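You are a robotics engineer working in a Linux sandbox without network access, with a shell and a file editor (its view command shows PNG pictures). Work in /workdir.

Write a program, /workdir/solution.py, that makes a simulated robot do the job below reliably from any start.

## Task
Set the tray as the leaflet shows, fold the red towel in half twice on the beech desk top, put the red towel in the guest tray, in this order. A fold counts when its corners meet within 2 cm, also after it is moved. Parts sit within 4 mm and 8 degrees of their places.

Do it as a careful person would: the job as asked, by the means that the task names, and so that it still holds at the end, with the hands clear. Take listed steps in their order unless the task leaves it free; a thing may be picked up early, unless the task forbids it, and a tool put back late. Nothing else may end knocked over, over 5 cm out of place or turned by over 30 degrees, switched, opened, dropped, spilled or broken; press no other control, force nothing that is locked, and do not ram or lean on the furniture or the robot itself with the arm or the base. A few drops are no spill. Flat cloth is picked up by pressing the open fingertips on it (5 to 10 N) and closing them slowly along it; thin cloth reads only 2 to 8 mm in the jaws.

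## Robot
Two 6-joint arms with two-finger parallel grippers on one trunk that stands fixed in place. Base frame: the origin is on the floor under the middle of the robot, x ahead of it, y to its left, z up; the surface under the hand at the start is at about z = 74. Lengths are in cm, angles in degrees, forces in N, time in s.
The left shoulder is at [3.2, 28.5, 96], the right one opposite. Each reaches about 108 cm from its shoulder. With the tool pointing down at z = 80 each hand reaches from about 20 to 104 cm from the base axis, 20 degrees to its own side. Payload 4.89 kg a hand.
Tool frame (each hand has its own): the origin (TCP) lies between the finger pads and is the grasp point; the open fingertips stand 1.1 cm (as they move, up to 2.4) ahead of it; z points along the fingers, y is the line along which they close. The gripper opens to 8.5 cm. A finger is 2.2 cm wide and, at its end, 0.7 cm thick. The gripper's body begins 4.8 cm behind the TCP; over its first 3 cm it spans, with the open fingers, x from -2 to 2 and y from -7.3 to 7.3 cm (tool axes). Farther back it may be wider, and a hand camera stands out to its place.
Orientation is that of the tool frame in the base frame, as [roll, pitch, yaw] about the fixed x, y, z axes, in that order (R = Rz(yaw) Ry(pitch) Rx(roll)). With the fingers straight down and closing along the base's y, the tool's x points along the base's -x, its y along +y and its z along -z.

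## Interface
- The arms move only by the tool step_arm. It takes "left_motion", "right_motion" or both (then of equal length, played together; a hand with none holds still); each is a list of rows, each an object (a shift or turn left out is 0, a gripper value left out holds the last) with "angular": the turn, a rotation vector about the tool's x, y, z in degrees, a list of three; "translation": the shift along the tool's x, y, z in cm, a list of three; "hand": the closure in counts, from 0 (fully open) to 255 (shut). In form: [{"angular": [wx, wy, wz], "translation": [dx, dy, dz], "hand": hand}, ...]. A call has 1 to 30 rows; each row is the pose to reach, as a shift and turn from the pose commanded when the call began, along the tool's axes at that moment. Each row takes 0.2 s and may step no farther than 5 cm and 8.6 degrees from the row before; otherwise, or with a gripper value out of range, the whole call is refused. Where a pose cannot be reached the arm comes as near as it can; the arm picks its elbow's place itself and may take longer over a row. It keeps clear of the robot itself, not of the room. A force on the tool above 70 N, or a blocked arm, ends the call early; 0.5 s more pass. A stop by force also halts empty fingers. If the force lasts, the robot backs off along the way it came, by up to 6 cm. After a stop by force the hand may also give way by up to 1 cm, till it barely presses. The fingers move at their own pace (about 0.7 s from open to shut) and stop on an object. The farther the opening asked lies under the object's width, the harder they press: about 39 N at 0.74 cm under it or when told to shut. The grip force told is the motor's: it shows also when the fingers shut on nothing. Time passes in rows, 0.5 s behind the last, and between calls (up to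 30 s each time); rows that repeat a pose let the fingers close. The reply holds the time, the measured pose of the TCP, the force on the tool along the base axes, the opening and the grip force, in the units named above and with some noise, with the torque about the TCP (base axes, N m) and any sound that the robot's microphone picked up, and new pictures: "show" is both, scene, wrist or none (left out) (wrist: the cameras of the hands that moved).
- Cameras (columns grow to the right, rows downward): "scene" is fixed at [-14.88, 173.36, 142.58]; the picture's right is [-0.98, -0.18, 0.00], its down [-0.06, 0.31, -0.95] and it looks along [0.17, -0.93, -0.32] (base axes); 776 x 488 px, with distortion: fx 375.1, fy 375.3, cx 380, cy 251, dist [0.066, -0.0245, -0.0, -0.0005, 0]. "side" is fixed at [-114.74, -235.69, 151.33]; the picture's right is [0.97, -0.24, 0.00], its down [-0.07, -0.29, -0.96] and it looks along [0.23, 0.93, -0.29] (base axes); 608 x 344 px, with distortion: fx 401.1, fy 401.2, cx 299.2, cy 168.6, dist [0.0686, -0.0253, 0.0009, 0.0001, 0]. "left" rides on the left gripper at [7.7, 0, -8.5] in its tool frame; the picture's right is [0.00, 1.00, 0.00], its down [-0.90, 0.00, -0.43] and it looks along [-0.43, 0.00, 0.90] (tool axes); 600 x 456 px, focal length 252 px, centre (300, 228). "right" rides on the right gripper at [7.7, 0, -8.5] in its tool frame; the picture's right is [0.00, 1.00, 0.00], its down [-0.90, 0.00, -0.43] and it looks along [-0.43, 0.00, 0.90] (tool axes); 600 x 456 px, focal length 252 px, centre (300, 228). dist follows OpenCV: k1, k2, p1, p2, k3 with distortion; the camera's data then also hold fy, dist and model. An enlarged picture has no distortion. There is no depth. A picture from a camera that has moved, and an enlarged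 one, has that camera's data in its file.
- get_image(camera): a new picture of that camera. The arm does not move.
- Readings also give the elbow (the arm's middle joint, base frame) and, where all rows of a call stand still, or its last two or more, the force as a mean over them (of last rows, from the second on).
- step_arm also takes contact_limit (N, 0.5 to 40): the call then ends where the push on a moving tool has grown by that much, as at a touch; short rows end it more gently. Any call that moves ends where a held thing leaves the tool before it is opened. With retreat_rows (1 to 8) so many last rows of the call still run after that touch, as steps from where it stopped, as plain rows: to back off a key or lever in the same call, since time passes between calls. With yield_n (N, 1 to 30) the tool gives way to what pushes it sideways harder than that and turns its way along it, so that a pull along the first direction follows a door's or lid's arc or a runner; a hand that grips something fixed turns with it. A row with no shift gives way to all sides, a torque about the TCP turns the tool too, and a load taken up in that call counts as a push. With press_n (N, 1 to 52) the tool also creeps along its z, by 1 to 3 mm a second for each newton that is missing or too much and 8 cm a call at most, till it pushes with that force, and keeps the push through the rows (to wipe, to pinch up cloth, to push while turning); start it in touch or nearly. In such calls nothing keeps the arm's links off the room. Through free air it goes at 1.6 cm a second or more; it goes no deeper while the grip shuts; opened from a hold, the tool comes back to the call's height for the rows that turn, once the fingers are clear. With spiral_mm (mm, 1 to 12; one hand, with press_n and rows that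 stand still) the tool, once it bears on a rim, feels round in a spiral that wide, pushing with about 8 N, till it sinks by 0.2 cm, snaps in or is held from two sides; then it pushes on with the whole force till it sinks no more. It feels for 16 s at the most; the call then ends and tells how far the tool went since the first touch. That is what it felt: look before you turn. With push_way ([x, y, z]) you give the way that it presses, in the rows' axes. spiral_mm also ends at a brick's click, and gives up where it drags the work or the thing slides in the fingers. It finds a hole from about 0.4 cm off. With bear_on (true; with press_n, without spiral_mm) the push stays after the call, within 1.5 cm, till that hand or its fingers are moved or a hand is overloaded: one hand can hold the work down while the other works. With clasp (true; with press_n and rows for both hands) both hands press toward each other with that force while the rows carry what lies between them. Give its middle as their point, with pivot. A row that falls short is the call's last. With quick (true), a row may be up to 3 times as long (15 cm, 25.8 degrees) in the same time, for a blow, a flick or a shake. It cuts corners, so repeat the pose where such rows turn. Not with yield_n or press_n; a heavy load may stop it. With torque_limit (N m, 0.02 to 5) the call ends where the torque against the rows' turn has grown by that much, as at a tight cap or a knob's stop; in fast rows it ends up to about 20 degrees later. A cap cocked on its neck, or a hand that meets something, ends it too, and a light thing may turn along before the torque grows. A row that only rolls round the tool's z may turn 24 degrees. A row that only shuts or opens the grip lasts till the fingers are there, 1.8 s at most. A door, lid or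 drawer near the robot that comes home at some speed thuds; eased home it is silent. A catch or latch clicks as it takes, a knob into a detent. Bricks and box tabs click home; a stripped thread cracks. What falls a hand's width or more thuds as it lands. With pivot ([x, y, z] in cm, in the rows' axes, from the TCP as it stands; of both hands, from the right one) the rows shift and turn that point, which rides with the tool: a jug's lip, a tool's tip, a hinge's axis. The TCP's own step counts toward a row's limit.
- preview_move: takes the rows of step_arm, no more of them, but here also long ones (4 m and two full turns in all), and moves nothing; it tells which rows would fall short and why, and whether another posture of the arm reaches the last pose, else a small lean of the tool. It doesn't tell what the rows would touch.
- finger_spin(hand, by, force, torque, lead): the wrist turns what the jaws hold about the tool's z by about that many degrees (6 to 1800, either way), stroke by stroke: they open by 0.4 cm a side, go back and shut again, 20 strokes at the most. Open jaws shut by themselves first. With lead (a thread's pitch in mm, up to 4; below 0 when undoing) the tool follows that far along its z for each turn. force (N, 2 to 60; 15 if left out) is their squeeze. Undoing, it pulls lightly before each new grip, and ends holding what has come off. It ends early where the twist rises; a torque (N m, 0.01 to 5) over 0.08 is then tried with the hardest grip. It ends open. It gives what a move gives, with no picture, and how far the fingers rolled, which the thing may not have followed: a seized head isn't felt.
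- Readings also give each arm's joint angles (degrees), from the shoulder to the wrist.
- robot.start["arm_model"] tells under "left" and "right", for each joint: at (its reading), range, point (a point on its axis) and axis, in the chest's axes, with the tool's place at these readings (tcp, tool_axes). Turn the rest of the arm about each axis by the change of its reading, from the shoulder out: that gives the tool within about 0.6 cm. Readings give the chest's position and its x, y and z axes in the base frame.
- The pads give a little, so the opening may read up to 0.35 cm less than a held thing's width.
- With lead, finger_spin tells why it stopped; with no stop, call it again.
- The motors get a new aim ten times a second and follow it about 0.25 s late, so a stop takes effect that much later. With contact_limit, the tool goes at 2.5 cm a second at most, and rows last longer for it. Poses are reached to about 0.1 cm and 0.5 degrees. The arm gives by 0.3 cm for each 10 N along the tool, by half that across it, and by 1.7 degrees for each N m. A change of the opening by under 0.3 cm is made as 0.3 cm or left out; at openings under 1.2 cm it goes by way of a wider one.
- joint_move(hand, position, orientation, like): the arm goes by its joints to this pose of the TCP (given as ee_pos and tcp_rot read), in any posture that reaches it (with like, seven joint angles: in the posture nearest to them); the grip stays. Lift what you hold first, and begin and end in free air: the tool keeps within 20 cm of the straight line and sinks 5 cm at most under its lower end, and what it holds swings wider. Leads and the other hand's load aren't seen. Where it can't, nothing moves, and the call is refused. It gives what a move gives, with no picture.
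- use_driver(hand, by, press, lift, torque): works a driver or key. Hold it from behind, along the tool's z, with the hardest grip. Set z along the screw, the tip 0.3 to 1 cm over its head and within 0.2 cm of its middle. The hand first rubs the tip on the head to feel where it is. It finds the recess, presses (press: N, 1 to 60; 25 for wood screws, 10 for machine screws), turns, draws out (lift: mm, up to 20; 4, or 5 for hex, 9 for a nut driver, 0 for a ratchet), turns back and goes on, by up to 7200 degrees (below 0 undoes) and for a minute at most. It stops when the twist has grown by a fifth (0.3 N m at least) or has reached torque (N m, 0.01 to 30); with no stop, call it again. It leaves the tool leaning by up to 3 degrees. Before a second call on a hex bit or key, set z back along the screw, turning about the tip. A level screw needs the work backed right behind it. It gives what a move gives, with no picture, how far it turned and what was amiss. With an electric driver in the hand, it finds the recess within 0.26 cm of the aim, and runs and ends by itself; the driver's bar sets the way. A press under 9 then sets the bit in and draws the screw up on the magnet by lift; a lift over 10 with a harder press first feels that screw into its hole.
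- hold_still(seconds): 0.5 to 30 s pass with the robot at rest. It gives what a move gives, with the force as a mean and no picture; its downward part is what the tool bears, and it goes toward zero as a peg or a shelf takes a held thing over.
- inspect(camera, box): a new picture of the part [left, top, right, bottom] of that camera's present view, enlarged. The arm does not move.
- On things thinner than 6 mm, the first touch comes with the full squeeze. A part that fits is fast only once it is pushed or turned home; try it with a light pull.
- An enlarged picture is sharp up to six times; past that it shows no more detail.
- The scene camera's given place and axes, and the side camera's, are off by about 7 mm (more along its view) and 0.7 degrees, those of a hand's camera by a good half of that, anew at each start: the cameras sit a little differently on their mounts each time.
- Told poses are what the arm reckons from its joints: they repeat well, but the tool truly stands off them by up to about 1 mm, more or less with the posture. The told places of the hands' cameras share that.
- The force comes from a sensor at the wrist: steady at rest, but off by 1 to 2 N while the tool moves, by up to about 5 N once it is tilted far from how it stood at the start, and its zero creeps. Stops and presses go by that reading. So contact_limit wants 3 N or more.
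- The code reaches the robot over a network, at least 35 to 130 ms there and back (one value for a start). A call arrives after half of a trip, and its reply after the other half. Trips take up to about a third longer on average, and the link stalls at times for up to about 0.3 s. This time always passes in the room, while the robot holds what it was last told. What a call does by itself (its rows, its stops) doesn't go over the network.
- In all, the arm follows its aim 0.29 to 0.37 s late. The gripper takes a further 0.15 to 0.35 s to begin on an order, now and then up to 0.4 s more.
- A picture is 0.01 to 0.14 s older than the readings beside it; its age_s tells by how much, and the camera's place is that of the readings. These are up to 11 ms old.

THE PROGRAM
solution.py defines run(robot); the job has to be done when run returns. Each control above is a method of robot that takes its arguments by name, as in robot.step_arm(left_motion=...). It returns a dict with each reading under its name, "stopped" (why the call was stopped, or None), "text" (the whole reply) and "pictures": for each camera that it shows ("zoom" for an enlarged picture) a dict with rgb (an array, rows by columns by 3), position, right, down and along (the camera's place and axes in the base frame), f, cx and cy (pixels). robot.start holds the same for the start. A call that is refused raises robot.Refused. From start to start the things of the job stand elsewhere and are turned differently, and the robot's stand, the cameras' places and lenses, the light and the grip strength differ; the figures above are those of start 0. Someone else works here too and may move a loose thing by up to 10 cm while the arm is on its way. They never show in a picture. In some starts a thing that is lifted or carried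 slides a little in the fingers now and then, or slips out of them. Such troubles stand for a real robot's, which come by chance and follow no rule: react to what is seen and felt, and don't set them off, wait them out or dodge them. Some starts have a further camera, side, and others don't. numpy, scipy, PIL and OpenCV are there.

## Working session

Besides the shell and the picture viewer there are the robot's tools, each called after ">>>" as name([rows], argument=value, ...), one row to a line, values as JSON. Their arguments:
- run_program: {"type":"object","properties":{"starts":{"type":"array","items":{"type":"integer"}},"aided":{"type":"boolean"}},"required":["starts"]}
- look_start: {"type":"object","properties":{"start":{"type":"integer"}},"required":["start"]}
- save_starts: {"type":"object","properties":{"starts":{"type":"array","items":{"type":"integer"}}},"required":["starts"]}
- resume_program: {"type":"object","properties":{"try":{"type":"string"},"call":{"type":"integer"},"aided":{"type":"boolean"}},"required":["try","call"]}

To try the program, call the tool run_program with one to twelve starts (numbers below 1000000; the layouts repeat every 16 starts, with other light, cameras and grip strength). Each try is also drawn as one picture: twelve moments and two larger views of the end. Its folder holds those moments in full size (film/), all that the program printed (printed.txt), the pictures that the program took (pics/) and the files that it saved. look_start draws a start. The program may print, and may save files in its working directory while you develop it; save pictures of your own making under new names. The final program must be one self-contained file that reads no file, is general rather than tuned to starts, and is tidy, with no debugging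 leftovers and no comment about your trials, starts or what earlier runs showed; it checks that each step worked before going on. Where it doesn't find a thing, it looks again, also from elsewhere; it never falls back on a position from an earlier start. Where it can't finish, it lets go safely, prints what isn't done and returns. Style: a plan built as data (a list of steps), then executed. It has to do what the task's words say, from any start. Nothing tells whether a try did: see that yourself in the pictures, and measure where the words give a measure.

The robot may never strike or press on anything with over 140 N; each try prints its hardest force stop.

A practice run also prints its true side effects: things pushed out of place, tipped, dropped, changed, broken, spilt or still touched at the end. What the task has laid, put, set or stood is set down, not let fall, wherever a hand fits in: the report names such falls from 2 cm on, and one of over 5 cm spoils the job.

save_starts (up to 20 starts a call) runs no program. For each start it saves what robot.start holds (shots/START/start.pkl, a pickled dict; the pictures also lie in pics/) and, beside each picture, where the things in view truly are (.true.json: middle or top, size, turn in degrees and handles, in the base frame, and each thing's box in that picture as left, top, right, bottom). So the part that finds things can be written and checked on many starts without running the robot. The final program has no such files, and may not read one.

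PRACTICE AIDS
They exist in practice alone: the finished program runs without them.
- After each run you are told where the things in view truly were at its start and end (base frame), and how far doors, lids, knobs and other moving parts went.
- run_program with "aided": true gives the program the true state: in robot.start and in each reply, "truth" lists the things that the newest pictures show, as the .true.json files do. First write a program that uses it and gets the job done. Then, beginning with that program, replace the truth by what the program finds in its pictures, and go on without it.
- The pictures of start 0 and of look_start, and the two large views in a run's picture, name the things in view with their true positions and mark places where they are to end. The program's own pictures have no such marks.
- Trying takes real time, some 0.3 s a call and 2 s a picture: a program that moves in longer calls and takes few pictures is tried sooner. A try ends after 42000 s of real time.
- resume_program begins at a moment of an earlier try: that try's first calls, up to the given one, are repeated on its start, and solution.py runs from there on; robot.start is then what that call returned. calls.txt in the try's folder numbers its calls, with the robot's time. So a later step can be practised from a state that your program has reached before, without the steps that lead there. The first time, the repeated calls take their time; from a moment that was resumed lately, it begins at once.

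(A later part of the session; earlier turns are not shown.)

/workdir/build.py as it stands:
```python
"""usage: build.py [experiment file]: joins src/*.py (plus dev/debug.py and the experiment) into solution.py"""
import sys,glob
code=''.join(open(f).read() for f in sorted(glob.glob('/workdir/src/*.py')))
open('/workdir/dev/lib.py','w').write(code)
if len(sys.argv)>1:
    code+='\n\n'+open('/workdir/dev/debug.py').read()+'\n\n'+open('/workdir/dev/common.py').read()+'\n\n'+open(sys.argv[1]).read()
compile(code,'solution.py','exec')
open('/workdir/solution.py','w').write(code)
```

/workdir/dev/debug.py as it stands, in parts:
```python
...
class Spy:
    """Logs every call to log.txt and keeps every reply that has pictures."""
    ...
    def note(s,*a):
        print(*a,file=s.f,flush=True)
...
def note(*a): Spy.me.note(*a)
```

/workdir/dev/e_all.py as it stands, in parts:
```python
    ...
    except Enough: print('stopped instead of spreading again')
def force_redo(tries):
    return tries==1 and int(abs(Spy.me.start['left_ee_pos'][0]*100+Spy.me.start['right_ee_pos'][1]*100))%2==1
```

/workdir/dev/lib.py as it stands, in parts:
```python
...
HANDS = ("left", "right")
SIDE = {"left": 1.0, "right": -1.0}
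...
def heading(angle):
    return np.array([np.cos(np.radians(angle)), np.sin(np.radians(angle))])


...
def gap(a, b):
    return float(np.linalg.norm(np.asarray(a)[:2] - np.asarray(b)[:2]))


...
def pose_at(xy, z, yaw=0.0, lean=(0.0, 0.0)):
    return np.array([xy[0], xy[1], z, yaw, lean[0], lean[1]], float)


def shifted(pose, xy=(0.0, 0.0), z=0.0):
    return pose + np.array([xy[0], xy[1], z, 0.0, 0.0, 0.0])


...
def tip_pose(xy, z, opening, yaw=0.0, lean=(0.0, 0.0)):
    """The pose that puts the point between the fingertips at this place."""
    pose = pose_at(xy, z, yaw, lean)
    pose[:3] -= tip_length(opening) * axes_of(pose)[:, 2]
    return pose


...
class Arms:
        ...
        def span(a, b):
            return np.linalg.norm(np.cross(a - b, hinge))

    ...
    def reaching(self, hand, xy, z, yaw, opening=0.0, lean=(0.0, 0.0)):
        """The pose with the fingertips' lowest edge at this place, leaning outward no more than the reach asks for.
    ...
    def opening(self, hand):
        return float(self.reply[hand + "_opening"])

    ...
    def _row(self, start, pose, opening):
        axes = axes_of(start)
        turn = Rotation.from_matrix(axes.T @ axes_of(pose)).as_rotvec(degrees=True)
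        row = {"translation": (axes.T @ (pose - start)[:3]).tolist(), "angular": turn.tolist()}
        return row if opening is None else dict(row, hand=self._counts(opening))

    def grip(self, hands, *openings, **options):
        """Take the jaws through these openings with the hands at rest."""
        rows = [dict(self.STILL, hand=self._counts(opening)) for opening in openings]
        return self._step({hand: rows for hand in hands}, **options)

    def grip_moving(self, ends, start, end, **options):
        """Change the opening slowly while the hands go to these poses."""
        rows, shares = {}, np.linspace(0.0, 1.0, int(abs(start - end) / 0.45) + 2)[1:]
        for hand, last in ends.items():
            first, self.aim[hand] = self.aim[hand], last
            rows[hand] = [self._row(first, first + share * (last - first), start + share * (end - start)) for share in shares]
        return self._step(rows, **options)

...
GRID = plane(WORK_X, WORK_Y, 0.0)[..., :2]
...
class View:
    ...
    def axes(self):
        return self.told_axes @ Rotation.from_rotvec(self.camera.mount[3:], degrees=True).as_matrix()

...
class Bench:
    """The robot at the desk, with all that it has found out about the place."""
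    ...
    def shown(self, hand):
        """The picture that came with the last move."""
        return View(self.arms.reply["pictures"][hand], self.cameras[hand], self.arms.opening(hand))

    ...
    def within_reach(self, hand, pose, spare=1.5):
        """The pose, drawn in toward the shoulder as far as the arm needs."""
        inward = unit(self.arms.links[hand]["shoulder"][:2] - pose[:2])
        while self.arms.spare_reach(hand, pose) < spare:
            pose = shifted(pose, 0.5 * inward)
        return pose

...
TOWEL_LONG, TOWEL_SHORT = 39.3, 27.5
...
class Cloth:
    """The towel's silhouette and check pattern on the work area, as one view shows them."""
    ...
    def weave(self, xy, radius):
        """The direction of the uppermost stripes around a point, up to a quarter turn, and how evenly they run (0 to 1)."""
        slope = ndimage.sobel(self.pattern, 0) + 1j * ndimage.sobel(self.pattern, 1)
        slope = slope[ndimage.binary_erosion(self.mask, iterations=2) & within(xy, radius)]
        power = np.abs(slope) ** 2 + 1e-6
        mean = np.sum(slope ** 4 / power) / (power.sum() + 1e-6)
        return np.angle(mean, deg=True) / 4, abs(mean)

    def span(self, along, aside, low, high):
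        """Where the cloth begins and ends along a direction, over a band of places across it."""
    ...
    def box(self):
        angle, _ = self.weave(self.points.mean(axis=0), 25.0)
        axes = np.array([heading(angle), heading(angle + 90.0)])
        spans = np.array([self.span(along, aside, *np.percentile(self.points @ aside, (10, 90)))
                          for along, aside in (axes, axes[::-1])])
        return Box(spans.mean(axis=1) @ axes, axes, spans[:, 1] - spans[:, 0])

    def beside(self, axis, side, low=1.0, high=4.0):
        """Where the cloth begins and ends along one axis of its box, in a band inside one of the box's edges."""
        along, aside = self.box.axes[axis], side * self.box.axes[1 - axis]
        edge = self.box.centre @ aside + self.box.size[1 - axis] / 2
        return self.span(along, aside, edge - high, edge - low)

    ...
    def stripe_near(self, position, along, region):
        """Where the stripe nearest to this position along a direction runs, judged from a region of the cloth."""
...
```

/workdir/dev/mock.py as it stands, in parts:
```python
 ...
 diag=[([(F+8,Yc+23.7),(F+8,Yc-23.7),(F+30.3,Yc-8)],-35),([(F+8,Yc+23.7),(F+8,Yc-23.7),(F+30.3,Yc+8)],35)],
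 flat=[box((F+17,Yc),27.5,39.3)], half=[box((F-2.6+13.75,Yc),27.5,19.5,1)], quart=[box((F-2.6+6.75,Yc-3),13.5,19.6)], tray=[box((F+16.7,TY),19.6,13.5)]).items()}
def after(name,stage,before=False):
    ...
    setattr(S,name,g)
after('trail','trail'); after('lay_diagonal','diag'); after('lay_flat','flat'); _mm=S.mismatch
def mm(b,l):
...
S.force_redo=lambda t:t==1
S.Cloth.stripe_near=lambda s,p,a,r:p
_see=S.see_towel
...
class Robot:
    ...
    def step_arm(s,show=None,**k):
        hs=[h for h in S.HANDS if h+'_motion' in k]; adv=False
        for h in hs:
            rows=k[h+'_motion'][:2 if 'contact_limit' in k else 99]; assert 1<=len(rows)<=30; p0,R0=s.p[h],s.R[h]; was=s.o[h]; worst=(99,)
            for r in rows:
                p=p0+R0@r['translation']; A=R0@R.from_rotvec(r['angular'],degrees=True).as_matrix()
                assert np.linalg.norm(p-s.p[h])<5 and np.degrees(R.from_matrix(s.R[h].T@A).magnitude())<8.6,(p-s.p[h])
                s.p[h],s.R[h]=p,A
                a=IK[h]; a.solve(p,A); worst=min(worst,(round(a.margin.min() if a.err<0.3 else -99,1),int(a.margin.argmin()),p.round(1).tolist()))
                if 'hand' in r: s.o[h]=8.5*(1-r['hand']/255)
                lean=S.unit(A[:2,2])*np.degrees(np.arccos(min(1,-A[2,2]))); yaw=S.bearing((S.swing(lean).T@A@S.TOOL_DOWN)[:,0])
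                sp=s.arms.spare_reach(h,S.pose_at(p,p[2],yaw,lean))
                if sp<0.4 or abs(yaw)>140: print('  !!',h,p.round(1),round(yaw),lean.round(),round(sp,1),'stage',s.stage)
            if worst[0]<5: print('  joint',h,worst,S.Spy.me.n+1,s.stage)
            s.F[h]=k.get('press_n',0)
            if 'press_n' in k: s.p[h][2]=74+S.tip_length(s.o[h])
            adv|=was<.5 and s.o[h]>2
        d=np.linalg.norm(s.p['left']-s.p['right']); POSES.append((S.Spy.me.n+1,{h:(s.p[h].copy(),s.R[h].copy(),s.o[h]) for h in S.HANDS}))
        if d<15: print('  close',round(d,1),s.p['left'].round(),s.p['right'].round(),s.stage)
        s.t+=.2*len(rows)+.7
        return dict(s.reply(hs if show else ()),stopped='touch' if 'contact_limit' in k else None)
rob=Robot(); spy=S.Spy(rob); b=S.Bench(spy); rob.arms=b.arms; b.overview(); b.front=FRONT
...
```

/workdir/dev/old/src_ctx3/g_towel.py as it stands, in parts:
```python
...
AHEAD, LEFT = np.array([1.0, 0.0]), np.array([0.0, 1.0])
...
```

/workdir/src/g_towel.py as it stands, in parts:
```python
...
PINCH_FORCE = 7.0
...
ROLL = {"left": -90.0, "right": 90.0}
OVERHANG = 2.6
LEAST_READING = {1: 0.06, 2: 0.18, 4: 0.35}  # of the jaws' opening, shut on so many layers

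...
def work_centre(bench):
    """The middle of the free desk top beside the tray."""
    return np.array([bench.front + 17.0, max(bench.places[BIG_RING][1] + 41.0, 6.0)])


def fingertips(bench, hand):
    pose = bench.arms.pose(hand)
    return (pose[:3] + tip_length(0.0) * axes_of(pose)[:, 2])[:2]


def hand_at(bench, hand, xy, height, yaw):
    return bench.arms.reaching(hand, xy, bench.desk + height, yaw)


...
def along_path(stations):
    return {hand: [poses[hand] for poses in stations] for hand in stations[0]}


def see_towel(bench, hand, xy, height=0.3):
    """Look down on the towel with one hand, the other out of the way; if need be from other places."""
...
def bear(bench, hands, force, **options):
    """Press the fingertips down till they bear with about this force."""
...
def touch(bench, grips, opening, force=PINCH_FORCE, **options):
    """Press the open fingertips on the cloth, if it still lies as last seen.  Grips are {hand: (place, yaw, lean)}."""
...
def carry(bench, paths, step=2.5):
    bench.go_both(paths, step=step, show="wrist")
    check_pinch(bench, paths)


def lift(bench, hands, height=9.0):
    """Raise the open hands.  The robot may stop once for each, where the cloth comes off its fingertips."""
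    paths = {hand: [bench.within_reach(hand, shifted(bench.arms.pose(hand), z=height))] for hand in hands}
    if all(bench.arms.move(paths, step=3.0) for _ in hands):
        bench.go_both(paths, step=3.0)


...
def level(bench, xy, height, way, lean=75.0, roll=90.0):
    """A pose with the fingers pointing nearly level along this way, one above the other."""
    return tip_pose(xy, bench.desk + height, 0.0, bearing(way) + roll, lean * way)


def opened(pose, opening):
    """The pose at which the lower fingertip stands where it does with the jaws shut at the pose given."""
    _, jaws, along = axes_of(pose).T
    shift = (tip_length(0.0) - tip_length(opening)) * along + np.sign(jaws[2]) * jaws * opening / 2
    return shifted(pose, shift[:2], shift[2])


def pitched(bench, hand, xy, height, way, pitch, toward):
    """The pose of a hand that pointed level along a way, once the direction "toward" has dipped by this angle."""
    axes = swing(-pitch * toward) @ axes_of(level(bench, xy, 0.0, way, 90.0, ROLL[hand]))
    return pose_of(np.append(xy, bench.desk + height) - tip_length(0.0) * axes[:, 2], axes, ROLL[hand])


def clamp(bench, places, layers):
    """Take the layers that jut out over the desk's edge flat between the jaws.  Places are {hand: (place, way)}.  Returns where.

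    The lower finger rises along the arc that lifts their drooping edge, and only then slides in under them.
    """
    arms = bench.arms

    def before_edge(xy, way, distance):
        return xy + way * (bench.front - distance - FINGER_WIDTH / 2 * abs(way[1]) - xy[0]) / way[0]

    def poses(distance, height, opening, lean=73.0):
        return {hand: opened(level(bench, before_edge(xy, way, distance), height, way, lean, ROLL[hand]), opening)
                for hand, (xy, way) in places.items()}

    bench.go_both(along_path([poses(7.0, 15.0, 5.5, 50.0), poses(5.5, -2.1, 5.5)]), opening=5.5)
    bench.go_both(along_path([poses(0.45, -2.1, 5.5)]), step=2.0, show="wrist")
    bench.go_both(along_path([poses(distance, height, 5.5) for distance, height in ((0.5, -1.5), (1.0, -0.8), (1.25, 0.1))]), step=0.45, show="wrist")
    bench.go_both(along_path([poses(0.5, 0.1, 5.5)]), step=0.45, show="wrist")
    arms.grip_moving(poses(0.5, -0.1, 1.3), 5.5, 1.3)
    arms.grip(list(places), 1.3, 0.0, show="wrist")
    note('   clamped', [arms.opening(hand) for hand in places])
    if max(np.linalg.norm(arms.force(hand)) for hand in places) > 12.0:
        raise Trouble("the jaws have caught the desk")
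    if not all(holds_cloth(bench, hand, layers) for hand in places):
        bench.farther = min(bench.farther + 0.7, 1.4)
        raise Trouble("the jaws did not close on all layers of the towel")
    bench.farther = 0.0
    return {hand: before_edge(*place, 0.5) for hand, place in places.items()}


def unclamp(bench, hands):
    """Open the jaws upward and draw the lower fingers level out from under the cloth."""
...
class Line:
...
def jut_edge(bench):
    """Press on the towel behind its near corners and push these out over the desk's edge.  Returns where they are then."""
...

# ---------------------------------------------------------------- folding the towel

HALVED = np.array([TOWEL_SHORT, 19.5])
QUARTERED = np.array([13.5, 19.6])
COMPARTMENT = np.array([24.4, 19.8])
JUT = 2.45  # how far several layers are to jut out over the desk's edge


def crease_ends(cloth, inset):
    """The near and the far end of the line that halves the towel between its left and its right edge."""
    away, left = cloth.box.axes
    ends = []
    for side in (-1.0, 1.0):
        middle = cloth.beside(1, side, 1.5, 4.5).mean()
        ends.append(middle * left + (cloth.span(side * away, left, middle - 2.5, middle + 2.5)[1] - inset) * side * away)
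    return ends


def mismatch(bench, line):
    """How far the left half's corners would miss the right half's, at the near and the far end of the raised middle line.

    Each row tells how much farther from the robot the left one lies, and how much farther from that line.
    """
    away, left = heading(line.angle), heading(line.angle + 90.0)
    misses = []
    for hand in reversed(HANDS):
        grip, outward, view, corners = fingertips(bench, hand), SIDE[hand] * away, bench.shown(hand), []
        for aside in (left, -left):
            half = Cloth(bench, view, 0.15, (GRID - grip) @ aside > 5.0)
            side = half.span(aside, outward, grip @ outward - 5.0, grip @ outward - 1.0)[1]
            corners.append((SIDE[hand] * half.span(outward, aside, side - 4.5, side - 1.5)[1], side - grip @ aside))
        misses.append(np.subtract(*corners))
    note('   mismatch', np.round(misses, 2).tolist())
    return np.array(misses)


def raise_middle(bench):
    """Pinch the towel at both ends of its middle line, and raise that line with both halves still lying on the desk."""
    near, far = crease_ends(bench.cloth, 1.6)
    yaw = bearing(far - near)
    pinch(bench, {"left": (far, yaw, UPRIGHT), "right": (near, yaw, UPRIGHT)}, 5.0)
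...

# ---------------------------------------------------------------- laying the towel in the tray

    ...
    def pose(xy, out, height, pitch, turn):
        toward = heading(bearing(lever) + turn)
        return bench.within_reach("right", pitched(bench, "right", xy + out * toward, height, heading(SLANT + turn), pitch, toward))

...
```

```bash
cd /workdir && cat dev/e_prev2.py; sed -n 1,140p src/c_vision.py
```

```text
def run(robot):
    arms=Arms(robot)
    for f in (1,2):
        P=pickle.load(open('/workdir/dev/poses_%d.pkl'%f,'rb')); bad=0
        for (_,a),(n,b) in zip(P,P[1:]):
            rows={}
            for h in HANDS:
                A=axes_of(arms.pose(h)); p=arms.pose(h)[:3]
                rows[h+'_motion']=[dict(translation=(A.T@(s[h][0]+dz*UP-p)).tolist(),angular=Rotation.from_matrix(A.T@s[h][1]).as_rotvec(degrees=True).tolist(),hand=arms._counts(s[h][2])) for s,dz in ((a,0),(b,0))]
            try: t=robot.preview_move(**rows)['text']
            except robot.Refused as e: t='short refused '+str(e)
            if 'short' in t: bad+=1; print(f,n,[b[h][0].round().tolist() for h in HANDS],t[:260].replace('\n',' '))
        print(f,len(P),'poses',bad,'short')


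# ---------------------------------------------------------------- pictures

CELL = 0.25
WORK_X = np.arange(50.0, 112.0, CELL)
WORK_Y = np.arange(-66.0, 66.0, CELL)


def plane(xs, ys, z):
    """A level grid of points: its rows run along x, its columns along y."""
    x, y = np.meshgrid(xs, ys, indexing="ij")
    return np.stack([x, y, np.full_like(x, z)], axis=-1)


GRID = plane(WORK_X, WORK_Y, 0.0)[..., :2]


def sample(image, pixels):
    pixels = np.asarray(pixels, np.float32)
    return cv2.remap(image, pixels[..., 0], pixels[..., 1], cv2.INTER_LINEAR, borderMode=cv2.BORDER_REPLICATE)


def ramp(value, low, high):
    return np.clip((value - low) / (high - low), 0.0, 1.0)


class Camera:
    """What is known of a hand camera: its error on the mount, and the desk's tint as it sees it."""

    def __init__(self):
        self.mount = np.zeros(6)
        self.tint = None


class View:
    """One picture of a hand camera."""

    def __init__(self, picture, camera, opening):
        self.camera, self.opening = camera, opening
        self.told_eye = np.array(picture["position"], float)
        told = np.array([picture["right"], picture["down"], picture["along"]], float).T
        self.told_axes = Rotation.from_matrix(told).as_matrix()
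        self.focal = float(picture["f"])
        self.centre = np.array([picture["cx"], picture["cy"]], float) - 0.5
        self.tone = np.log(cv2.GaussianBlur(picture["rgb"].astype(np.float32), (0, 0), 0.8) + 6.0)
        self.size = np.array(self.tone.shape[1::-1])

    @property
    def eye(self):
        return self.told_eye + self.told_axes @ self.camera.mount[:3]

    @property
    def axes(self):
        return self.told_axes @ Rotation.from_rotvec(self.camera.mount[3:], degrees=True).as_matrix()

    def project(self, points):
        local = (points - self.eye) @ self.axes
        return self.centre + self.focal * local[..., :2] / np.maximum(local[..., 2:], 0.1)

    def sees(self, points):
        """Whether these points lie in the picture and clear of the hand's own fingers."""
        pixels, slit = self.project(points), self.opening / 2
        aside, down = np.moveaxis((pixels - self.centre) / self.focal, -1, 0)
        depth = np.minimum((points - self.eye) @ self.axes[:, 2], 15.0)
        between = (np.abs(aside) * depth < slit - 0.15) & (down < 0.62)
        beside = (np.abs(aside) > 0.15 * slit + 0.1) & (down < 0.3)
        inside = np.all((pixels > 1) & (pixels < self.size - 2), axis=-1) & (depth > 1.0)
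        return inside & ((down < 0.1) | between | beside)

    def chroma(self):
        return np.stack([self.tone[..., 0] - self.tone[..., 1], self.tone[..., 2] - self.tone[..., 1]], axis=-1)

    def learn_tint(self, desk):
        grid = plane(np.arange(62.0, 92.0), np.arange(-25.0, 45.0), desk)
        self.camera.tint = np.median(sample(self.chroma(), self.project(grid))[self.sees(grid)], axis=0)

    def colour(self, name):
        """How much each pixel looks like a material, from 0 to 1, whatever the shadows."""
        red, blue = np.moveaxis(self.chroma() - self.camera.tint, -1, 0)
        if name == "clay":
            return ramp(red, 0.08, 0.22)
        if name == "grey":
            return ramp(blue - red, 0.15, 0.42)
        if name == "light grey":
            return self.colour("grey") * ramp(self.tone[..., 1] - np.percentile(self.tone[..., 1], 75), -1.1, -0.6)
        if name == "gold":
            return ramp(-blue, -0.2, 0.4)
        if name == "wood":
            return (1 - ramp(np.abs(blue - red), 0.15, 0.25)) * (1 - ramp(red + 0.65 * blue, 0.08, 0.16))
        pale = ramp(blue + 0.25 * red, 0.06, 0.16)
        return pale if name == "pale" else pale * ramp(red + 0.65 * blue, 0.05, 0.15)


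# ---------------------------------------------------------------- round things

@dataclass(frozen=True)
class Round:
    """A turned shape.  Heights count from its foot."""

    name: str
    colour: str
    face: tuple          # inner radius, outer radius and height of its face as seen from above
    edges: tuple         # radius and height of each sharp circle
    height: float
    profile: tuple = ()  # radius and height of the circles that make its silhouette
    width: float = 0.0   # where the jaws take it
    tips: float = 0.0    # height of the fingertips there
    belt: float = 0.0    # height at which the jaws take it, at its full width, once it has tipped over
    rests: tuple = ()    # the tilts at which it can then lie


CUP = Round("clay cup", "clay", (0.0, 2.9, 7.2), ((2.89, 7.2), (2.5, 7.14)), 7.2,
            ((2.0, 0.0), (2.8, 1.95), (2.89, 7.2)), 5.8, 4.0, 4.0, (89.0, 180.0))
STRAINER = Round("tea strainer", "grey", (0.0, 2.9, 4.9), ((2.93, 4.8), (2.18, 4.7)), 4.9,
                 ((2.0, 0.05), (2.93, 4.1), (2.93, 4.8)), 5.8, 4.15, 4.4, (77.0, 180.0))
LID = Round("clay lid", "clay", (0.0, 2.9, 1.1), ((2.89, 1.13), (1.0, 2.84)), 3.0,
            ((2.87, 0.83), (2.89, 1.13)), 2.0, 1.45, 1.0, (138.0, 180.0))
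POT = Round("sugar pot", "grey", (0.0, 2.2, 3.8), ((1.93, 4.25),), 5.6,
            ((1.63, 0.0), (2.18, 1.35), (2.22, 3.0), (1.93, 4.25), (0.4, 5.57)), 4.4, 1.9, 2.4, (90.0,))
BIG_RING = Round("large ring", "gold", (2.17, 2.97, 0.75), ((2.97, 0.77), (2.17, 0.5)), 0.8)
SMALL_RING = Round("small ring", "gold", (1.75, 2.48, 0.75), ((2.48, 0.77), (1.75, 0.5)), 0.8)
PARTS = (CUP, STRAINER, LID, POT)
RINGS = (BIG_RING, SMALL_RING)
TRAY_FLOOR = 0.5
LEVEL = np.eye(5)[:2]


def spot(shape, views, foot, near=None, within=3.0, taken=()):
    """Where the shape's face stands out best from its surroundings, and how well (0 to 1)."""
    xs, ys = WORK_X, WORK_Y
    if near is not None:
        xs, ys = (c + np.arange(-within - 4.5, within + 4.6, CELL) for c in near[:2])
    inner, outer, height = shape.face
    radius = np.hypot(*np.mgrid[-17:18, -17:18]) * CELL
    face = (radius >= inner) & (radius <= outer - 0.1)
    around = (radius < inner - 0.3) | (radius > outer + 0.3) & (radius < outer + 1.1)
    grid = plane(xs, ys, foot + height)
    total, weight = np.zeros(grid.shape[:2]), np.zeros(grid.shape[:2])
    for view in views:
```

```bash
cd /workdir && ls dev/old && python - <<'E'
s=open('src/g_towel.py').read()
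a=s.index('# ---------------------------------------------------------------- folding the towel')
b=s.index('# ---------------------------------------------------------------- laying the towel in the tray')
new='''# ---------------------------------------------------------------- folding the towel

HALVED = np.array([13.6, TOWEL_LONG])
QUARTERED = np.array([13.6, 19.6])
COMPARTMENT = np.array([24.4, 19.8])
JUT = 2.45  # how far the folded towel's open edge is to jut out over the desk's edge
INSET = 1.6  # how far inside a corner the jaws take that edge


def jutting_corner(bench, cloth, hand, flipped=False):
    """Where the uppermost corner on this hand's side would lie if it did not droop.  The stripes behind it tell."""
    stripe, ahead = -bench.stripe if flipped else bench.stripe, GRID[..., 0] - bench.front
    edge = SIDE[hand] * cloth.span(SIDE[hand] * LEFT, AHEAD, bench.front, bench.front + 3.0)[1]
    region = (np.abs(GRID[..., 1] - edge) < 4.5) & (ahead > 0.0) & (ahead < 8.5)
    middle = cloth.stripe_near(bench.front - JUT + TOWEL_SHORT / 2 + stripe, AHEAD, region) - stripe
    return np.array([middle - TOWEL_SHORT / 2, edge])


def fold_once(bench):
    """Take the near corners in the jaws, let the far edge swing under and out over the desk's edge, and lay them on its corners."""
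    middle = bench.cloth.box.centre @ bench.cloth.box.axes[0]
    bench.stripe = bench.cloth.stripe_near(middle, bench.cloth.box.axes[0], bench.cloth.mask) - middle
    jut_edge(bench)
    cloth = see_towel(bench, "left", work_centre(bench) - 6.0 * AHEAD, 0.2)
    corners = {hand: jutting_corner(bench, cloth, hand) for hand in HANDS}
    note('   corners', [corners[hand].round(2) for hand in HANDS], 'stripe %.2f' % bench.stripe)
    grips = clamp(bench, {hand: (corners[hand] - INSET * SIDE[hand] * LEFT, AHEAD) for hand in HANDS}, 1)
    half = gap(*corners.values()) / 2
    ends = {hand: np.array([bench.front - JUT, work_centre(bench)[1] - 4.0 + SIDE[hand] * half]) for hand in HANDS}

    def station(out, height, pitch, slope):
        """The corners so far out from where they are to lie and so high, the cloth leaving them at this slope under the way ahead."""
        poses = {}
        for hand in HANDS:
            depth, aside = grips[hand] - corners[hand]
            xy = ends[hand] + (out + depth * heading(slope)[0], aside)
            poses[hand] = pitched(bench, hand, xy, height - depth * heading(slope)[1], AHEAD, pitch, AHEAD)
        return poses

    def go(*stations, step=2.5):
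        carry(bench, along_path([station(*state) for state in stations]), step=step)

    carry(bench, {hand: [pitched(bench, hand, grips[hand] + out * AHEAD, height, AHEAD, pitch, AHEAD)
                         for out, height, pitch in ((1.5, 5.0, 25.0), (6.0, 15.0, 50.0))] for hand in HANDS})
    drawn = TOWEL_SHORT - 0.8
    for _ in range(3):
        go((8.0, 30.5, 80.0, 90.0), (-2.5, 30.5, 80.0, 90.0))
        go((0.0, 24.5, 80.0, 90.0), (16.0, 11.5, 80.0, 143.0), (drawn, 1.5, 90.0, 180.0))
        go((22.5, 7.5, 88.0, 135.0), (13.5, 11.0, 80.0, 90.0))
        tails = {hand: jutting_corner(bench, Cloth(bench, bench.shown(hand), 0.2), hand, flipped=True) for hand in HANDS}
        missing = np.mean([tails[hand][0] - ends[hand][0] for hand in HANDS])
        note('   tails', [tails[hand].round(2) for hand in HANDS], [(tails[hand] - ends[hand]).round(2) for hand in HANDS])
        if abs(missing) < 0.5:
            break
        drawn -= missing
    aside = np.mean([tails[hand][1] - ends[hand][1] for hand in HANDS])
    ends = {hand: np.array([tails[hand][0], ends[hand][1] + aside]) for hand in HANDS}
    go((5.0, 7.5, 60.0, 45.0), (1.5, 2.6, 45.0, 0.0), (0.0, 1.1, 45.0, 0.0), step=1.5)
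    unclamp(bench, HANDS)
    bench.folded = True
    see_towel(bench, "left", work_centre(bench) - (10.0, 4.0), 0.4)


def lies_folded(cloth, size, slack):
    """Whether an even layer lies uppermost, and the outline is this large along each of its edges."""
    sizes = np.array([[np.ptp(cloth.beside(axis, side)) for axis in (0, 1)] for side in (1.0, -1.0)])
    note('   folded? share %.3f' % cloth.share, cloth.box.centre.round(1), cloth.box.size.round(1), round(cloth.box.skew, 1), sizes.T.ravel().round(1), 'even %.2f' % cloth.weave(cloth.box.centre, 25.0)[1])
    return np.abs(sizes - size).max() < slack and cloth.weave(cloth.box.centre, 25.0)[1] > 0.43


def is_halved(bench):
    return lies_folded(bench.cloth, HALVED, 1.5)


def fold_twice(bench):
    """Turn the left half over onto the right: its corners in the right hand's jaws, the end of its crease in the left hand's."""
    arms, cloth = bench.arms, bench.cloth
    left, right = (jutting_corner(bench, cloth, hand) for hand in HANDS)
    note('   corners', [left.round(2), right.round(2)])
    far_left, far_right = (np.array([cloth.beside(0, SIDE[hand], 2.0, 6.0)[1] - 1.6, cloth.beside(1, 1.0, 1.5, 4.5)[int(hand == "left")]]) @ cloth.box.axes
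                           for hand in HANDS)
    start = clamp(bench, {"right": (left - INSET * LEFT, AHEAD)}, 2)["right"]
    end = right + (start - left) * (1.0, -1.0)
    touch(bench, {"left": (far_left - 1.3 * LEFT, 0.0, 2.0 * LEFT)}, 4.0)
    arms.grip_moving({"left": shifted(arms.pose("left"), -1.35 * LEFT)}, 4.0, 1.3, press_n=PINCH_FORCE)
    arms.grip(["left"], 1.3, 0.0, press_n=PINCH_FORCE)
    note('   scooped', arms.opening("left"))
    far_start, far_end = fingertips(bench, "left"), far_right + 4.4 * LEFT

    def arc(share):
        over, up, low = (1 - np.cos(np.pi * share)) / 2, np.sin(np.pi * share), 0.3 + 1.1 * share
        return {"right": level(bench, start + over * (end - start), low + 12.5 * up, AHEAD, 75.0 - END_DIP * share, 90.0 - 180.0 * share),
                "left": hand_at(bench, "left", far_start + over * (far_end - far_start), low + 10.5 * up, 0.0)}

    for shares in np.split(np.linspace(0.125, 1.0, 8), 2):
        carry(bench, along_path([arc(share) for share in shares]))
    arms.grip_moving({"left": shifted(arms.pose("left"), -1.5 * LEFT, 0.3)}, 0.9, 3.0)
    bench.go("left", *(bench.within_reach("left", shifted(arms.pose("left"), -1.5 * LEFT, z)) for z in (2.5, 6.0)), step=1.5, show="wrist")
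    unclamp(bench, ["right"])
    see_towel(bench, "right", right + (7.0, 8.0), 0.8)


END_DIP = 20.0


def is_quartered(bench):
    return lies_folded(bench.cloth, QUARTERED, 1.7)


'''
open('src/g_towel.py','w').write(s[:a]+new+s[b:])
E
cat > dev/e_prev4.py <<'E'
def run(robot):
    bench=Bench(robot); arms=bench.arms
    for front,yc in ((57.3,2.0),(62.3,6.5)):
      for dip,farlean,sep in ((15,0,10.2),(25,0,10.2),(30,0,10.2),(25,-10,10.2),(30,-15,10.2),(20,0,9.0)):
        start,end=np.array([front-0.5,yc+18.0]),np.array([front-0.5,yc-18.0]); fs,fe=start+(sep,-1.3),end+(sep,2.8)
        P=[]
        for share in np.linspace(0,1,9):
            over,up,low=(1-np.cos(np.pi*share))/2,np.sin(np.pi*share),0.3+1.1*share
            P.append({"right": level(bench, start + over * (end - start), low + 12.5 * up, AHEAD, 75.0 - dip * share, 90.0 - 180.0 * share),
                "left": arms.reaching("left", fs + over * (fe - fs), 74+low + 10.5 * up, 0.0, 0.0, (farlean*share,0))})
        P.append({"right":opened(P[-1]["right"],3.5),"left":shifted(P[-1]["left"],(0,-3),6.0)})
        P.append({"right":P[-1]["right"],"left":tip_pose(end+(7,3),75.0,0.0)})
        P=[{"right":shifted(P[0]["right"],(-6,0),10),"left":pose_at((62,42),102)},{"right":P[0]["right"],"left":shifted(P[0]["left"],z=12)}]+P
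        rows={h+'_motion':[dict(arms._row(arms.pose(h),p[h],3.0)) for p in P] for h in HANDS}
        try: t=robot.preview_move(**rows)['text']
        except robot.Refused as e: t='refused '+str(e)
        print(front,dip,farlean,sep,t[:700].replace('\n',' '))
E
python build.py dev/e_prev4.py
```

```text
src_ctx10
src_ctx3
src_ctx4
src_ctx5
src_ctx6
src_ctx7
src_ctx8
```

>>> run_program(starts=[0])

```text
start 0: the program ran to its end; ended at 2 s after 12 calls; force stops 0; side effects: none; picture: runs/056_start0/film.png
truly, at the start (base frame, cm): clay cup middle [91.3, -10.9, 77.6], turned -79.0 degrees; tea strainer middle [79.3, -21.7, 76.4], turned -9.0 degrees; clay lid middle [60.8, -13.8, 75.5], turned -113.0 degrees; sugar pot middle [68.9, -14.8, 76.8], turned -89.0 degrees; red towel middle [72.8, 24.9, 75.5], its own corners [[66.2, 23.9, 74.1], [69.5, 15.1, 74.1], [86.0, 35.8, 74.1], [71.0, 42.4, 74.1]], 42% lying open; beech desk top top [87.8, -6.0, 74.0], turned -90.0 degrees; guest tray top [74.0, -40.5, 74.5], turned -90.0 degrees; guest tray middle [79.6, -40.5, 75.0], turned -90.0 degrees
truly, at the end (base frame, cm): clay cup middle [91.3, -10.9, 77.6], turned -79.0 degrees; tea strainer middle [79.3, -21.7, 76.4], turned -9.0 degrees; clay lid middle [60.8, -13.8, 75.5], turned -113.0 degrees; sugar pot middle [68.9, -14.8, 76.8], turned -89.0 degrees; red towel middle [72.8, 24.9, 75.5], its own corners [[66.2, 23.9, 74.1], [69.5, 15.1, 74.1], [86.0, 35.8, 74.1], [71.0, 42.4, 74.1]], 42% lying open; beech desk top top [87.8, -6.0, 74.0], turned -90.0 degrees; guest tray top [74.0, -40.5, 74.5], turned -90.0 degrees; guest tray middle [79.6, -40.5, 75.0], turned -90.0 degrees
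57.3 15 0 10.2 every row is in reach
57.3 25 0 10.2 every row is in reach
57.3 30 0 10.2 every row is in reach
57.3 25 -10 10.2 every row is in reach
57.3 30 -15 10.2 every row is in reach
57.3 20 0 9.0 every row is in reach
62.3 15 0 10.2 every row is in reach
62.3 25 0 10.2 every row is in reach
62.3 30 0 10.2 every row is in reach
62.3 25 -10 10.2 every row is in reach
62.3 30 -15 10.2 every row is in reach
62.3 20 0 9.0 every row is in reach
```

```bash
cd /workdir && python - <<'E'
s=open('src/g_towel.py').read()
s=s.replace('''"left": hand_at(bench, "left", far_start + over * (far_end - far_start), low + 10.5 * up, 0.0)}''',
'''"left": arms.reaching("left", far_start + over * (far_end - far_start), bench.desk + low + 10.5 * up, 0.0, lean=-8.0 * share * AHEAD)}''')
s=s.replace('''    unclamp(bench, ["right"])
    see_towel(bench, "right", right + (7.0, 8.0), 0.8)


END_DIP = 20.0
''','''    if variant(2):
        bench.go("left", *(tip_pose(end + (7.5, 5.0), bench.desk + height, 3.0, 0.0, -8.0 * AHEAD) for height in (7.0, 1.5)), step=2.5)
        bear(bench, ["left"], 5.0, bear_on=True, show="wrist")
    unclamp(bench, ["right"])
    lift(bench, ["left"])
    see_towel(bench, "right", right + (7.0, 8.0), 0.8)


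END_DIP = 20.0
''')
open('src/g_towel.py','w').write(s)
s=open('dev/e_all.py').read()
s=s[:s.index('def force_redo')]+'''def variant(n,k=0):
    v=(int(abs(Spy.me.start['left_ee_pos'][0]*100+Spy.me.start['right_ee_pos'][1]*100))//(7**k))%n
    note('   variant',k,v); return v
'''
open('dev/e_all.py','w').write(s)
s=open('dev/mock.py').read()
s=s.replace("half=[box((F-2.6+13.75,Yc),27.5,19.5,1)], quart=[box((F-2.6+6.75,Yc-3),13.5,19.6)]","jut=[box((F-2.5+13.75,Yc),27.5,39.3)], half=[box((F-2.5+6.8,Yc-4),13.6,39.3,0.5)], quart=[box((F-2.6+6.75,Yc-14),13.5,19.6)]")
a=s.index("; _mm=S.mismatch"); b=s.index("S.Cloth.stripe_near=")
s=s[:a]+'''
after('unclamp',lambda:{'jut':'half','half':'quart'}.get(rob.stage,'tray'))
_fo=S.fold_once; _je=S.jut_edge
def fo(b):
    def je(b):
        r=_je(b); rob.stage='jut'; return r
    S.jut_edge=je; _fo(b); S.jut_edge=_je
S.fold_once=fo
S.variant=lambda n,k=0:1
'''+s[b:]
open('dev/mock.py','w').write(s)
E
python build.py dev/e_all.py && python dev/mock.py 57.3 -45 2; python dev/mock.py 62.3 -30.5 3; grep -v "^#" /tmp/m_start3/log.txt | tail -22 | cut -c1-200
```

```text
spread the towel out True 78
smooth its corners True 118
  joint left (np.float64(-9.2), 3, [50.7, 23.9, 75.3]) 60 jut
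  joint left (np.float64(-6.4), 3, [52.3, 23.9, 75.3]) 61 jut
  joint left (np.float64(-0.9), 3, [55.1, 23.9, 76.7]) 62 jut
  joint left (np.float64(-0.1), 3, [55.3, 23.9, 77.4]) 63 jut
  joint left (np.float64(-2.5), 3, [54.7, 23.9, 75.3]) 64 jut
  joint left (np.float64(-2.5), 3, [54.7, 23.9, 75.3]) 65 jut
fold it in half True 166
  close 11.9 [66. 20. 77.] [55. 20. 75.] half
  close 11.8 [66. 20. 76.] [55. 20. 75.] half
  close 11.8 [66. 19. 76.] [55. 20. 75.] half
  close 11.8 [66. 19. 76.] [55. 20. 75.] half
  close 12.2 [67.  3. 88.] [55.  2. 88.] half
  close 12.6 [ 67. -13.  78.] [ 55. -16.  77.] half
  close 12.4 [ 67. -15.  79.] [ 55. -16.  77.] half
  close 14.5 [ 67. -16.  85.] [ 55. -16.  77.] half
  close 11.1 [ 65. -11.  78.] [ 55. -16.  77.] half
  close 11.0 [ 65. -11.  76.] [ 55. -16.  77.] half
  close 10.2 [ 65. -11.  76.] [ 56. -16.  78.] half
fold it in half again True 211
  joint right (np.float64(-10.4), 3, [50.4, -18.3, 75.1]) 98 quart
  joint right (np.float64(-6.6), 3, [52.0, -17.7, 75.1]) 99 quart
  joint right (np.float64(0.2), 3, [54.7, -16.7, 76.9]) 100 quart
  joint right (np.float64(1.1), 3, [55.0, -16.6, 77.3]) 101 quart
  joint right (np.float64(-1.5), 3, [54.4, -16.8, 75.2]) 102 quart
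  joint right (np.float64(-1.5), 3, [54.4, -16.8, 75.2]) 103 quart
  !! right [ 59.2  -8.2 100. ] 142 [44. -5.] 37.5 stage quart
  joint right (np.float64(2.8), 3, [54.7, -16.1, 77.6]) 104 quart
lay it in the tray True 244
[-1.  1.] [-0.47  0.47 -0.74]
[-1. -1.] [-0.47 -0.47 -0.74]
[ 1. -1.] [ 0.47 -0.47 -0.74]
[1. 1.] [ 0.47  0.47 -0.74]
spread the towel out True 78
smooth its corners True 118
  joint left (np.float64(-0.9), 3, [55.7, 23.9, 75.3]) 60 jut
  joint left (np.float64(1.8), 3, [57.3, 23.9, 75.3]) 61 jut
fold it in half True 166
  close 11.9 [71. 20. 77.] [60. 20. 75.] half
  close 11.8 [71. 20. 76.] [60. 20. 75.] half
  close 11.8 [71. 19. 76.] [60. 20. 75.] half
  close 11.8 [71. 19. 76.] [60. 20. 75.] half
  close 12.2 [72.  3. 88.] [60.  2. 88.] half
  close 12.6 [ 72. -13.  78.] [ 60. -16.  77.] half
  close 12.4 [ 72. -15.  79.] [ 60. -16.  77.] half
  close 13.8 [ 71. -15.  85.] [ 60. -16.  77.] half
  close 11.1 [ 70. -11.  78.] [ 60. -16.  77.] half
  close 11.0 [ 70. -11.  76.] [ 60. -16.  77.] half
  close 10.2 [ 70. -11.  76.] [ 61. -16.  78.] half
fold it in half again True 211
  joint right (np.float64(-1.2), 3, [55.4, -18.2, 75.1]) 98 quart
  joint right (np.float64(2.2), 3, [57.0, -17.6, 75.1]) 99 quart
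  !! right [ 64.3  -8.1 100.2] 142 [43. -6.] 33.3 stage quart
lay it in the tray True 243
[-1.  1.] [-0.47  0.47 -0.74]
[-1. -1.] [-0.44 -0.44 -0.79]
[ 1. -1.] [ 0.47 -0.47 -0.74]
[1. 1.] [ 0.47  0.47 -0.74]
      corner [-1. -1.] 0.18
      corner [ 1. -1.] 0.18
      corner [1. 1.] 0.18
STEP fold it in half
   touch left [70.2 22.1] changed 0.00
   touch right [ 70.2 -10.4] changed 0.00
   corners [array([59.85, 25.5 ]), array([ 59.85, -13.75])] stripe 0.00
   clamped [0.4, 0.4]
   tails [array([59.85, 25.5 ]), array([ 59.85, -13.75])] [array([0.  , 3.88]), array([0.  , 3.88])]
   folded? share 0.500 [66.5  2. ] [13.5 39. ] 0.4 [13.5 13.5 39.  38.8] even 0.81
STEP fold it in half again
   corners [array([59.85, 21.25]), array([ 59.85, -17.5 ])]
   clamped [0.4]
   touch left [71.4 20.2] changed 0.01
   scooped 0.4
   folded? share 0.248 [66.2 -8.1] [13.5 19.3] 0.1 [13.5 13.5 19.3 19.3] even 0.80
STEP lay it in the tray
   tray [ 78.75 -30.  ] guess [ 79.  -30.3] score 0.78
   clamped [0.4]
   tray [ 79.  -30.5] guess [ 78.8 -30. ] score 0.78
   stowed? [10.    6.75]
   folded? share 0.251 [ 78.7 -30.5] [19.5 13.5] 0.1 [19.5 19.5 13.5 13.5] even 0.81
```

```bash
cd /workdir && python - <<'E'
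s=open('src/g_towel.py').read()
s=s.replace('''    grips = clamp(bench, {hand: (corners[hand] - INSET * SIDE[hand] * LEFT, AHEAD) for hand in HANDS}, 1)
''','''    grips = clamp(bench, {hand: (corners[hand] - 1.9 * SIDE[hand] * LEFT, SPLAYED[hand]) for hand in HANDS}, 1)
''')
s=s.replace("work_centre(bench)[1] - 4.0 + SIDE[hand] * half]) for hand in HANDS}\n\n    def station","max(work_centre(bench)[1], 9.0) + SIDE[hand] * half]) for hand in HANDS}\n\n    def station")
s=s.replace("height - depth * heading(slope)[1], AHEAD, pitch, AHEAD)\n        return poses","height - depth * heading(slope)[1], SPLAYED[hand], pitch, AHEAD)\n        return poses")
s=s.replace('''grips[hand] + out * AHEAD, height, AHEAD, pitch, AHEAD)
                         for out''','''grips[hand] + out * AHEAD, height, SPLAYED[hand], pitch, AHEAD)
                         for out''')
s=s.replace('see_towel(bench, "left", work_centre(bench) - (10.0, 4.0), 0.4)','see_towel(bench, "left", (ends["left"] + ends["right"]) / 2 + 8.0 * AHEAD, 0.4)')
s=s.replace("OVERHANG = 2.6\n","SPLAYED = {hand: heading(18.0 * SIDE[hand]) for hand in HANDS}  # the ways in which both hands can point level\nOVERHANG = 2.6\n")
open('src/g_towel.py','w').write(s)
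s=open('dev/mock.py').read()
s=s.replace("F-2.5+6.8,Yc-4)","F-2.5+6.8,max(Yc,9))").replace("F-2.6+6.75,Yc-14)","F-2.6+6.75,max(Yc,9)-10)").replace("if d<15:","if d<10:")
open('dev/mock.py','w').write(s)
E
python build.py dev/e_all.py && python dev/mock.py 57.3 -45 2; python dev/mock.py 62.3 -30.5 3; python dev/mock.py 57.3 -30.5 1
```

```text
spread the towel out True 78
smooth its corners True 118
fold it in half True 165
fold it in half again True 211
  joint right (np.float64(-1.1), 3, [50.4, -11.3, 75.1]) 98 quart
  joint right (np.float64(2.0), 3, [52.0, -10.7, 75.1]) 99 quart
  !! right [58.9 -1.8 97.9] 140 [46. -3.] 35.1 stage quart
  !! right [ 59.3  -1.2 100.2] 142 [44. -6.] 32.4 stage quart
lay it in the tray True 244
[-1.  1.] [-0.47  0.47 -0.74]
[-1. -1.] [-0.47 -0.47 -0.74]
[ 1. -1.] [ 0.47 -0.47 -0.74]
[1. 1.] [ 0.47  0.47 -0.74]
spread the towel out True 78
smooth its corners True 118
fold it in half True 165
fold it in half again True 211
  !! right [ 64.3  -1.1 100.2] 142 [43. -6.] 28.7 stage quart
lay it in the tray True 243
[-1.  1.] [-0.47  0.47 -0.74]
[-1. -1.] [-0.43 -0.44 -0.79]
[ 1. -1.] [ 0.47 -0.47 -0.74]
[1. 1.] [ 0.47  0.47 -0.74]
spread the towel out True 78
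smooth its corners True 118
fold it in half True 165
fold it in half again True 211
  joint right (np.float64(-1.1), 3, [50.4, -11.3, 75.1]) 98 quart
  joint right (np.float64(2.0), 3, [52.0, -10.7, 75.1]) 99 quart
  !! right [58.9 -1.7 98.1] 140 [46. -3.] 34.8 stage quart
  !! right [ 59.3  -1.1 100.5] 142 [43. -6.] 32.0 stage quart
lay it in the tray True 243
[-1.  1.] [-0.47  0.47 -0.74]
[-1. -1.] [-0.47 -0.47 -0.74]
[ 1. -1.] [ 0.47 -0.47 -0.74]
[1. 1.] [ 0.47  0.47 -0.74]
```

```bash
cd /workdir && sed -i 's/max(work_centre(bench)\[1\], 9.0)/max(work_centre(bench)[1], 10.5)/; s/poses(5.5, -2.1, 5.5)/poses(5.0, -2.1, 5.5)/' src/g_towel.py && sed -i 's/max(Yc,9)/max(Yc,10.5)/g' dev/mock.py && python build.py dev/e_all.py && python dev/mock.py 57.3 -45 1 | grep -v "^\["; python dev/mock.py 62.3 -30.5 2 | grep -v "^\["; sed -i 's/in zip(P,P\[1:\]):/in zip(P[52:],P[53:-12]):/' dev/e_prev2.py; python build.py dev/e_prev2.py
```

```text
spread the towel out True 78
smooth its corners True 118
spread the towel out True 78
smooth its corners True 118Traceback (most recent call last):
  File "/workdir/dev/mock.py", line 89, in <module>
    S.note('STEP',st.name); getattr(S,st.action.__name__.replace("spread_once","spread_towel"))(b); print(st.name,st.holds(b),round(rob.t))
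                            ~~~~~~~~~~~~~~~~~~~~~~~~~~~~~~~~~~~~~~~~~~~~~~~~~~~~~~~~~~~~~~~~~~~^^^
  File "/workdir/dev/mock.py", line 40, in fo
    S.jut_edge=je; _fo(b); S.jut_edge=_je
                   ~~~^^^
  File "/workdir/solution.py", line 1608, in fold_once
    tails = {hand: jutting_corner(bench, Cloth(bench, bench.shown(hand), 0.2), hand, flipped=True) for hand in HANDS}
                   ~~~~~~~~~~~~~~^^^^^^^^^^^^^^^^^^^^^^^^^^^^^^^^^^^^^^^^^^^^^^^^^^^^^^^^^^^^^^^^^
  File "/workdir/solution.py", line 1571, in jutting_corner
    edge = SIDE[hand] * cloth.span(SIDE[hand] * LEFT, AHEAD, bench.front, bench.front + 3.0)[1]
                        ~~~~~~~~~~^^^^^^^^^^^^^^^^^^^^^^^^^^^^^^^^^^^^^^^^^^^^^^^^^^^^^^^^^^
  File "/workdir/solution.py", line 1065, in span
    raise Trouble("the towel is out of shape")
solution.Trouble: the towel is out of shape
Traceback (most recent call last):
  File "/workdir/dev/mock.py", line 89, in <module>
    S.note('STEP',st.name); getattr(S,st.action.__name__.replace("spread_once","spread_towel"))(b); print(st.name,st.holds(b),round(rob.t))
                            ~~~~~~~~~~~~~~~~~~~~~~~~~~~~~~~~~~~~~~~~~~~~~~~~~~~~~~~~~~~~~~~~~~~^^^
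  File "/workdir/dev/mock.py", line 40, in fo
    S.jut_edge=je; _fo(b); S.jut_edge=_je
                   ~~~^^^
  File "/workdir/solution.py", line 1608, in fold_once
    tails = {hand: jutting_corner(bench, Cloth(bench, bench.shown(hand), 0.2), hand, flipped=True) for hand in HANDS}
                   ~~~~~~~~~~~~~~^^^^^^^^^^^^^^^^^^^^^^^^^^^^^^^^^^^^^^^^^^^^^^^^^^^^^^^^^^^^^^^^^
  File "/workdir/solution.py", line 1571, in jutting_corner
    edge = SIDE[hand] * cloth.span(SIDE[hand] * LEFT, AHEAD, bench.front, bench.front + 3.0)[1]
                        ~~~~~~~~~~^^^^^^^^^^^^^^^^^^^^^^^^^^^^^^^^^^^^^^^^^^^^^^^^^^^^^^^^^^
  File "/workdir/solution.py", line 1065, in span
    raise Trouble("the towel is out of shape")
solution.Trouble: the towel is out of shape
```

>>> run_program(starts=[0])

```text
start 0: the program ran to its end; ended at 12 s after 99 calls; force stops 0; side effects: none; picture: runs/057_start0/film.png
truly, at the start (base frame, cm): clay cup middle [91.3, -10.9, 77.6], turned -79.0 degrees; tea strainer middle [79.3, -21.7, 76.4], turned -9.0 degrees; clay lid middle [60.8, -13.8, 75.5], turned -113.0 degrees; sugar pot middle [68.9, -14.8, 76.8], turned -89.0 degrees; red towel middle [72.8, 24.9, 75.5], its own corners [[66.2, 23.9, 74.1], [69.5, 15.1, 74.1], [86.0, 35.8, 74.1], [71.0, 42.4, 74.1]], 42% lying open; beech desk top top [87.8, -6.0, 74.0], turned -90.0 degrees; guest tray top [74.0, -40.5, 74.5], turned -90.0 degrees; guest tray middle [79.6, -40.5, 75.0], turned -90.0 degrees
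truly, at the end (base frame, cm): clay cup middle [91.3, -10.9, 77.6], turned -79.0 degrees; tea strainer middle [79.3, -21.7, 76.4], turned -9.0 degrees; clay lid middle [60.8, -13.8, 75.5], turned -113.0 degrees; sugar pot middle [68.9, -14.8, 76.8], turned -89.0 degrees; red towel middle [72.8, 24.9, 75.5], its own corners [[66.2, 23.9, 74.1], [69.5, 15.1, 74.1], [86.0, 35.8, 74.1], [71.0, 42.4, 74.1]], 42% lying open; beech desk top top [87.8, -6.0, 74.0], turned -90.0 degrees; guest tray top [74.0, -40.5, 74.5], turned -90.0 degrees; guest tray middle [79.6, -40.5, 75.0], turned -90.0 degrees
1 98 [[62.0, 42.0, 102.0], [50.0, -11.0, 75.0]] right hand would fall short: row 2 (row 2: joint 4 at its end (1 is at the shoulder); short by 0.3 cm and 1.0 degrees; another posture of the arm reaches the last pose)
1 99 [[62.0, 42.0, 102.0], [55.0, -9.0, 75.0]] right hand would fall short: row 1 (row 1: joint 4 at its end (1 is at the shoulder); short by 0.4 cm and 1.0 degrees; another posture of the arm reaches the last pose)
1 114 poses 2 short
2 98 [[62.0, 42.0, 102.0], [50.0, -11.0, 75.0]] right hand would fall short: row 2 (row 2: joint 4 at its end (1 is at the shoulder); short by 0.3 cm and 1.0 degrees; another posture of the arm reaches the last pose)
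2 99 [[62.0, 42.0, 102.0], [55.0, -9.0, 75.0]] right hand would fall short: row 1 (row 1: joint 4 at its end (1 is at the shoulder); short by 0.4 cm and 1.0 degrees; another posture of the arm reaches the last pose)
2 115 poses 2 short
```

```bash
cd /workdir && sed -i 's/jut=\[box((F-2.5+13.75,Yc)/jut=[box((F-2.5+13.75,Yc)/; s/^S.variant=.*/S.variant=lambda n,k=0:1\n_jc=S.jutting_corner\nS.jutting_corner=lambda b,c,h,flipped=False:np.array([F-2.45,max(Yc,10.5)+S.SIDE[h]*19.6]) if flipped else _jc(b,c,h)/' dev/mock.py && python build.py dev/e_all.py && python dev/mock.py 57.3 -45 1 | grep -v "^\["; python dev/mock.py 62.3 -30.5 2 | grep -v "^\["
```

```text
spread the towel out True 78
smooth its corners True 118
fold it in half True 165
fold it in half again True 210
  joint right (np.float64(1.9), 3, [50.9, -9.6, 75.1]) 98 quart
  joint right (np.float64(4.6), 3, [52.4, -9.0, 75.1]) 99 quart
  !! right [59.2  0.3 99.9] 142 [44. -5.] 31.7 stage quart
lay it in the tray True 244
spread the towel out True 78
smooth its corners True 118
fold it in half True 165
fold it in half again True 210
  !! right [64.  -0.1 98.2] 140 [45. -3.] 30.0 stage quart
  !! right [ 64.4   0.4 100.5] 142 [43. -6.] 27.4 stage quart
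lay it in the tray True 243
```

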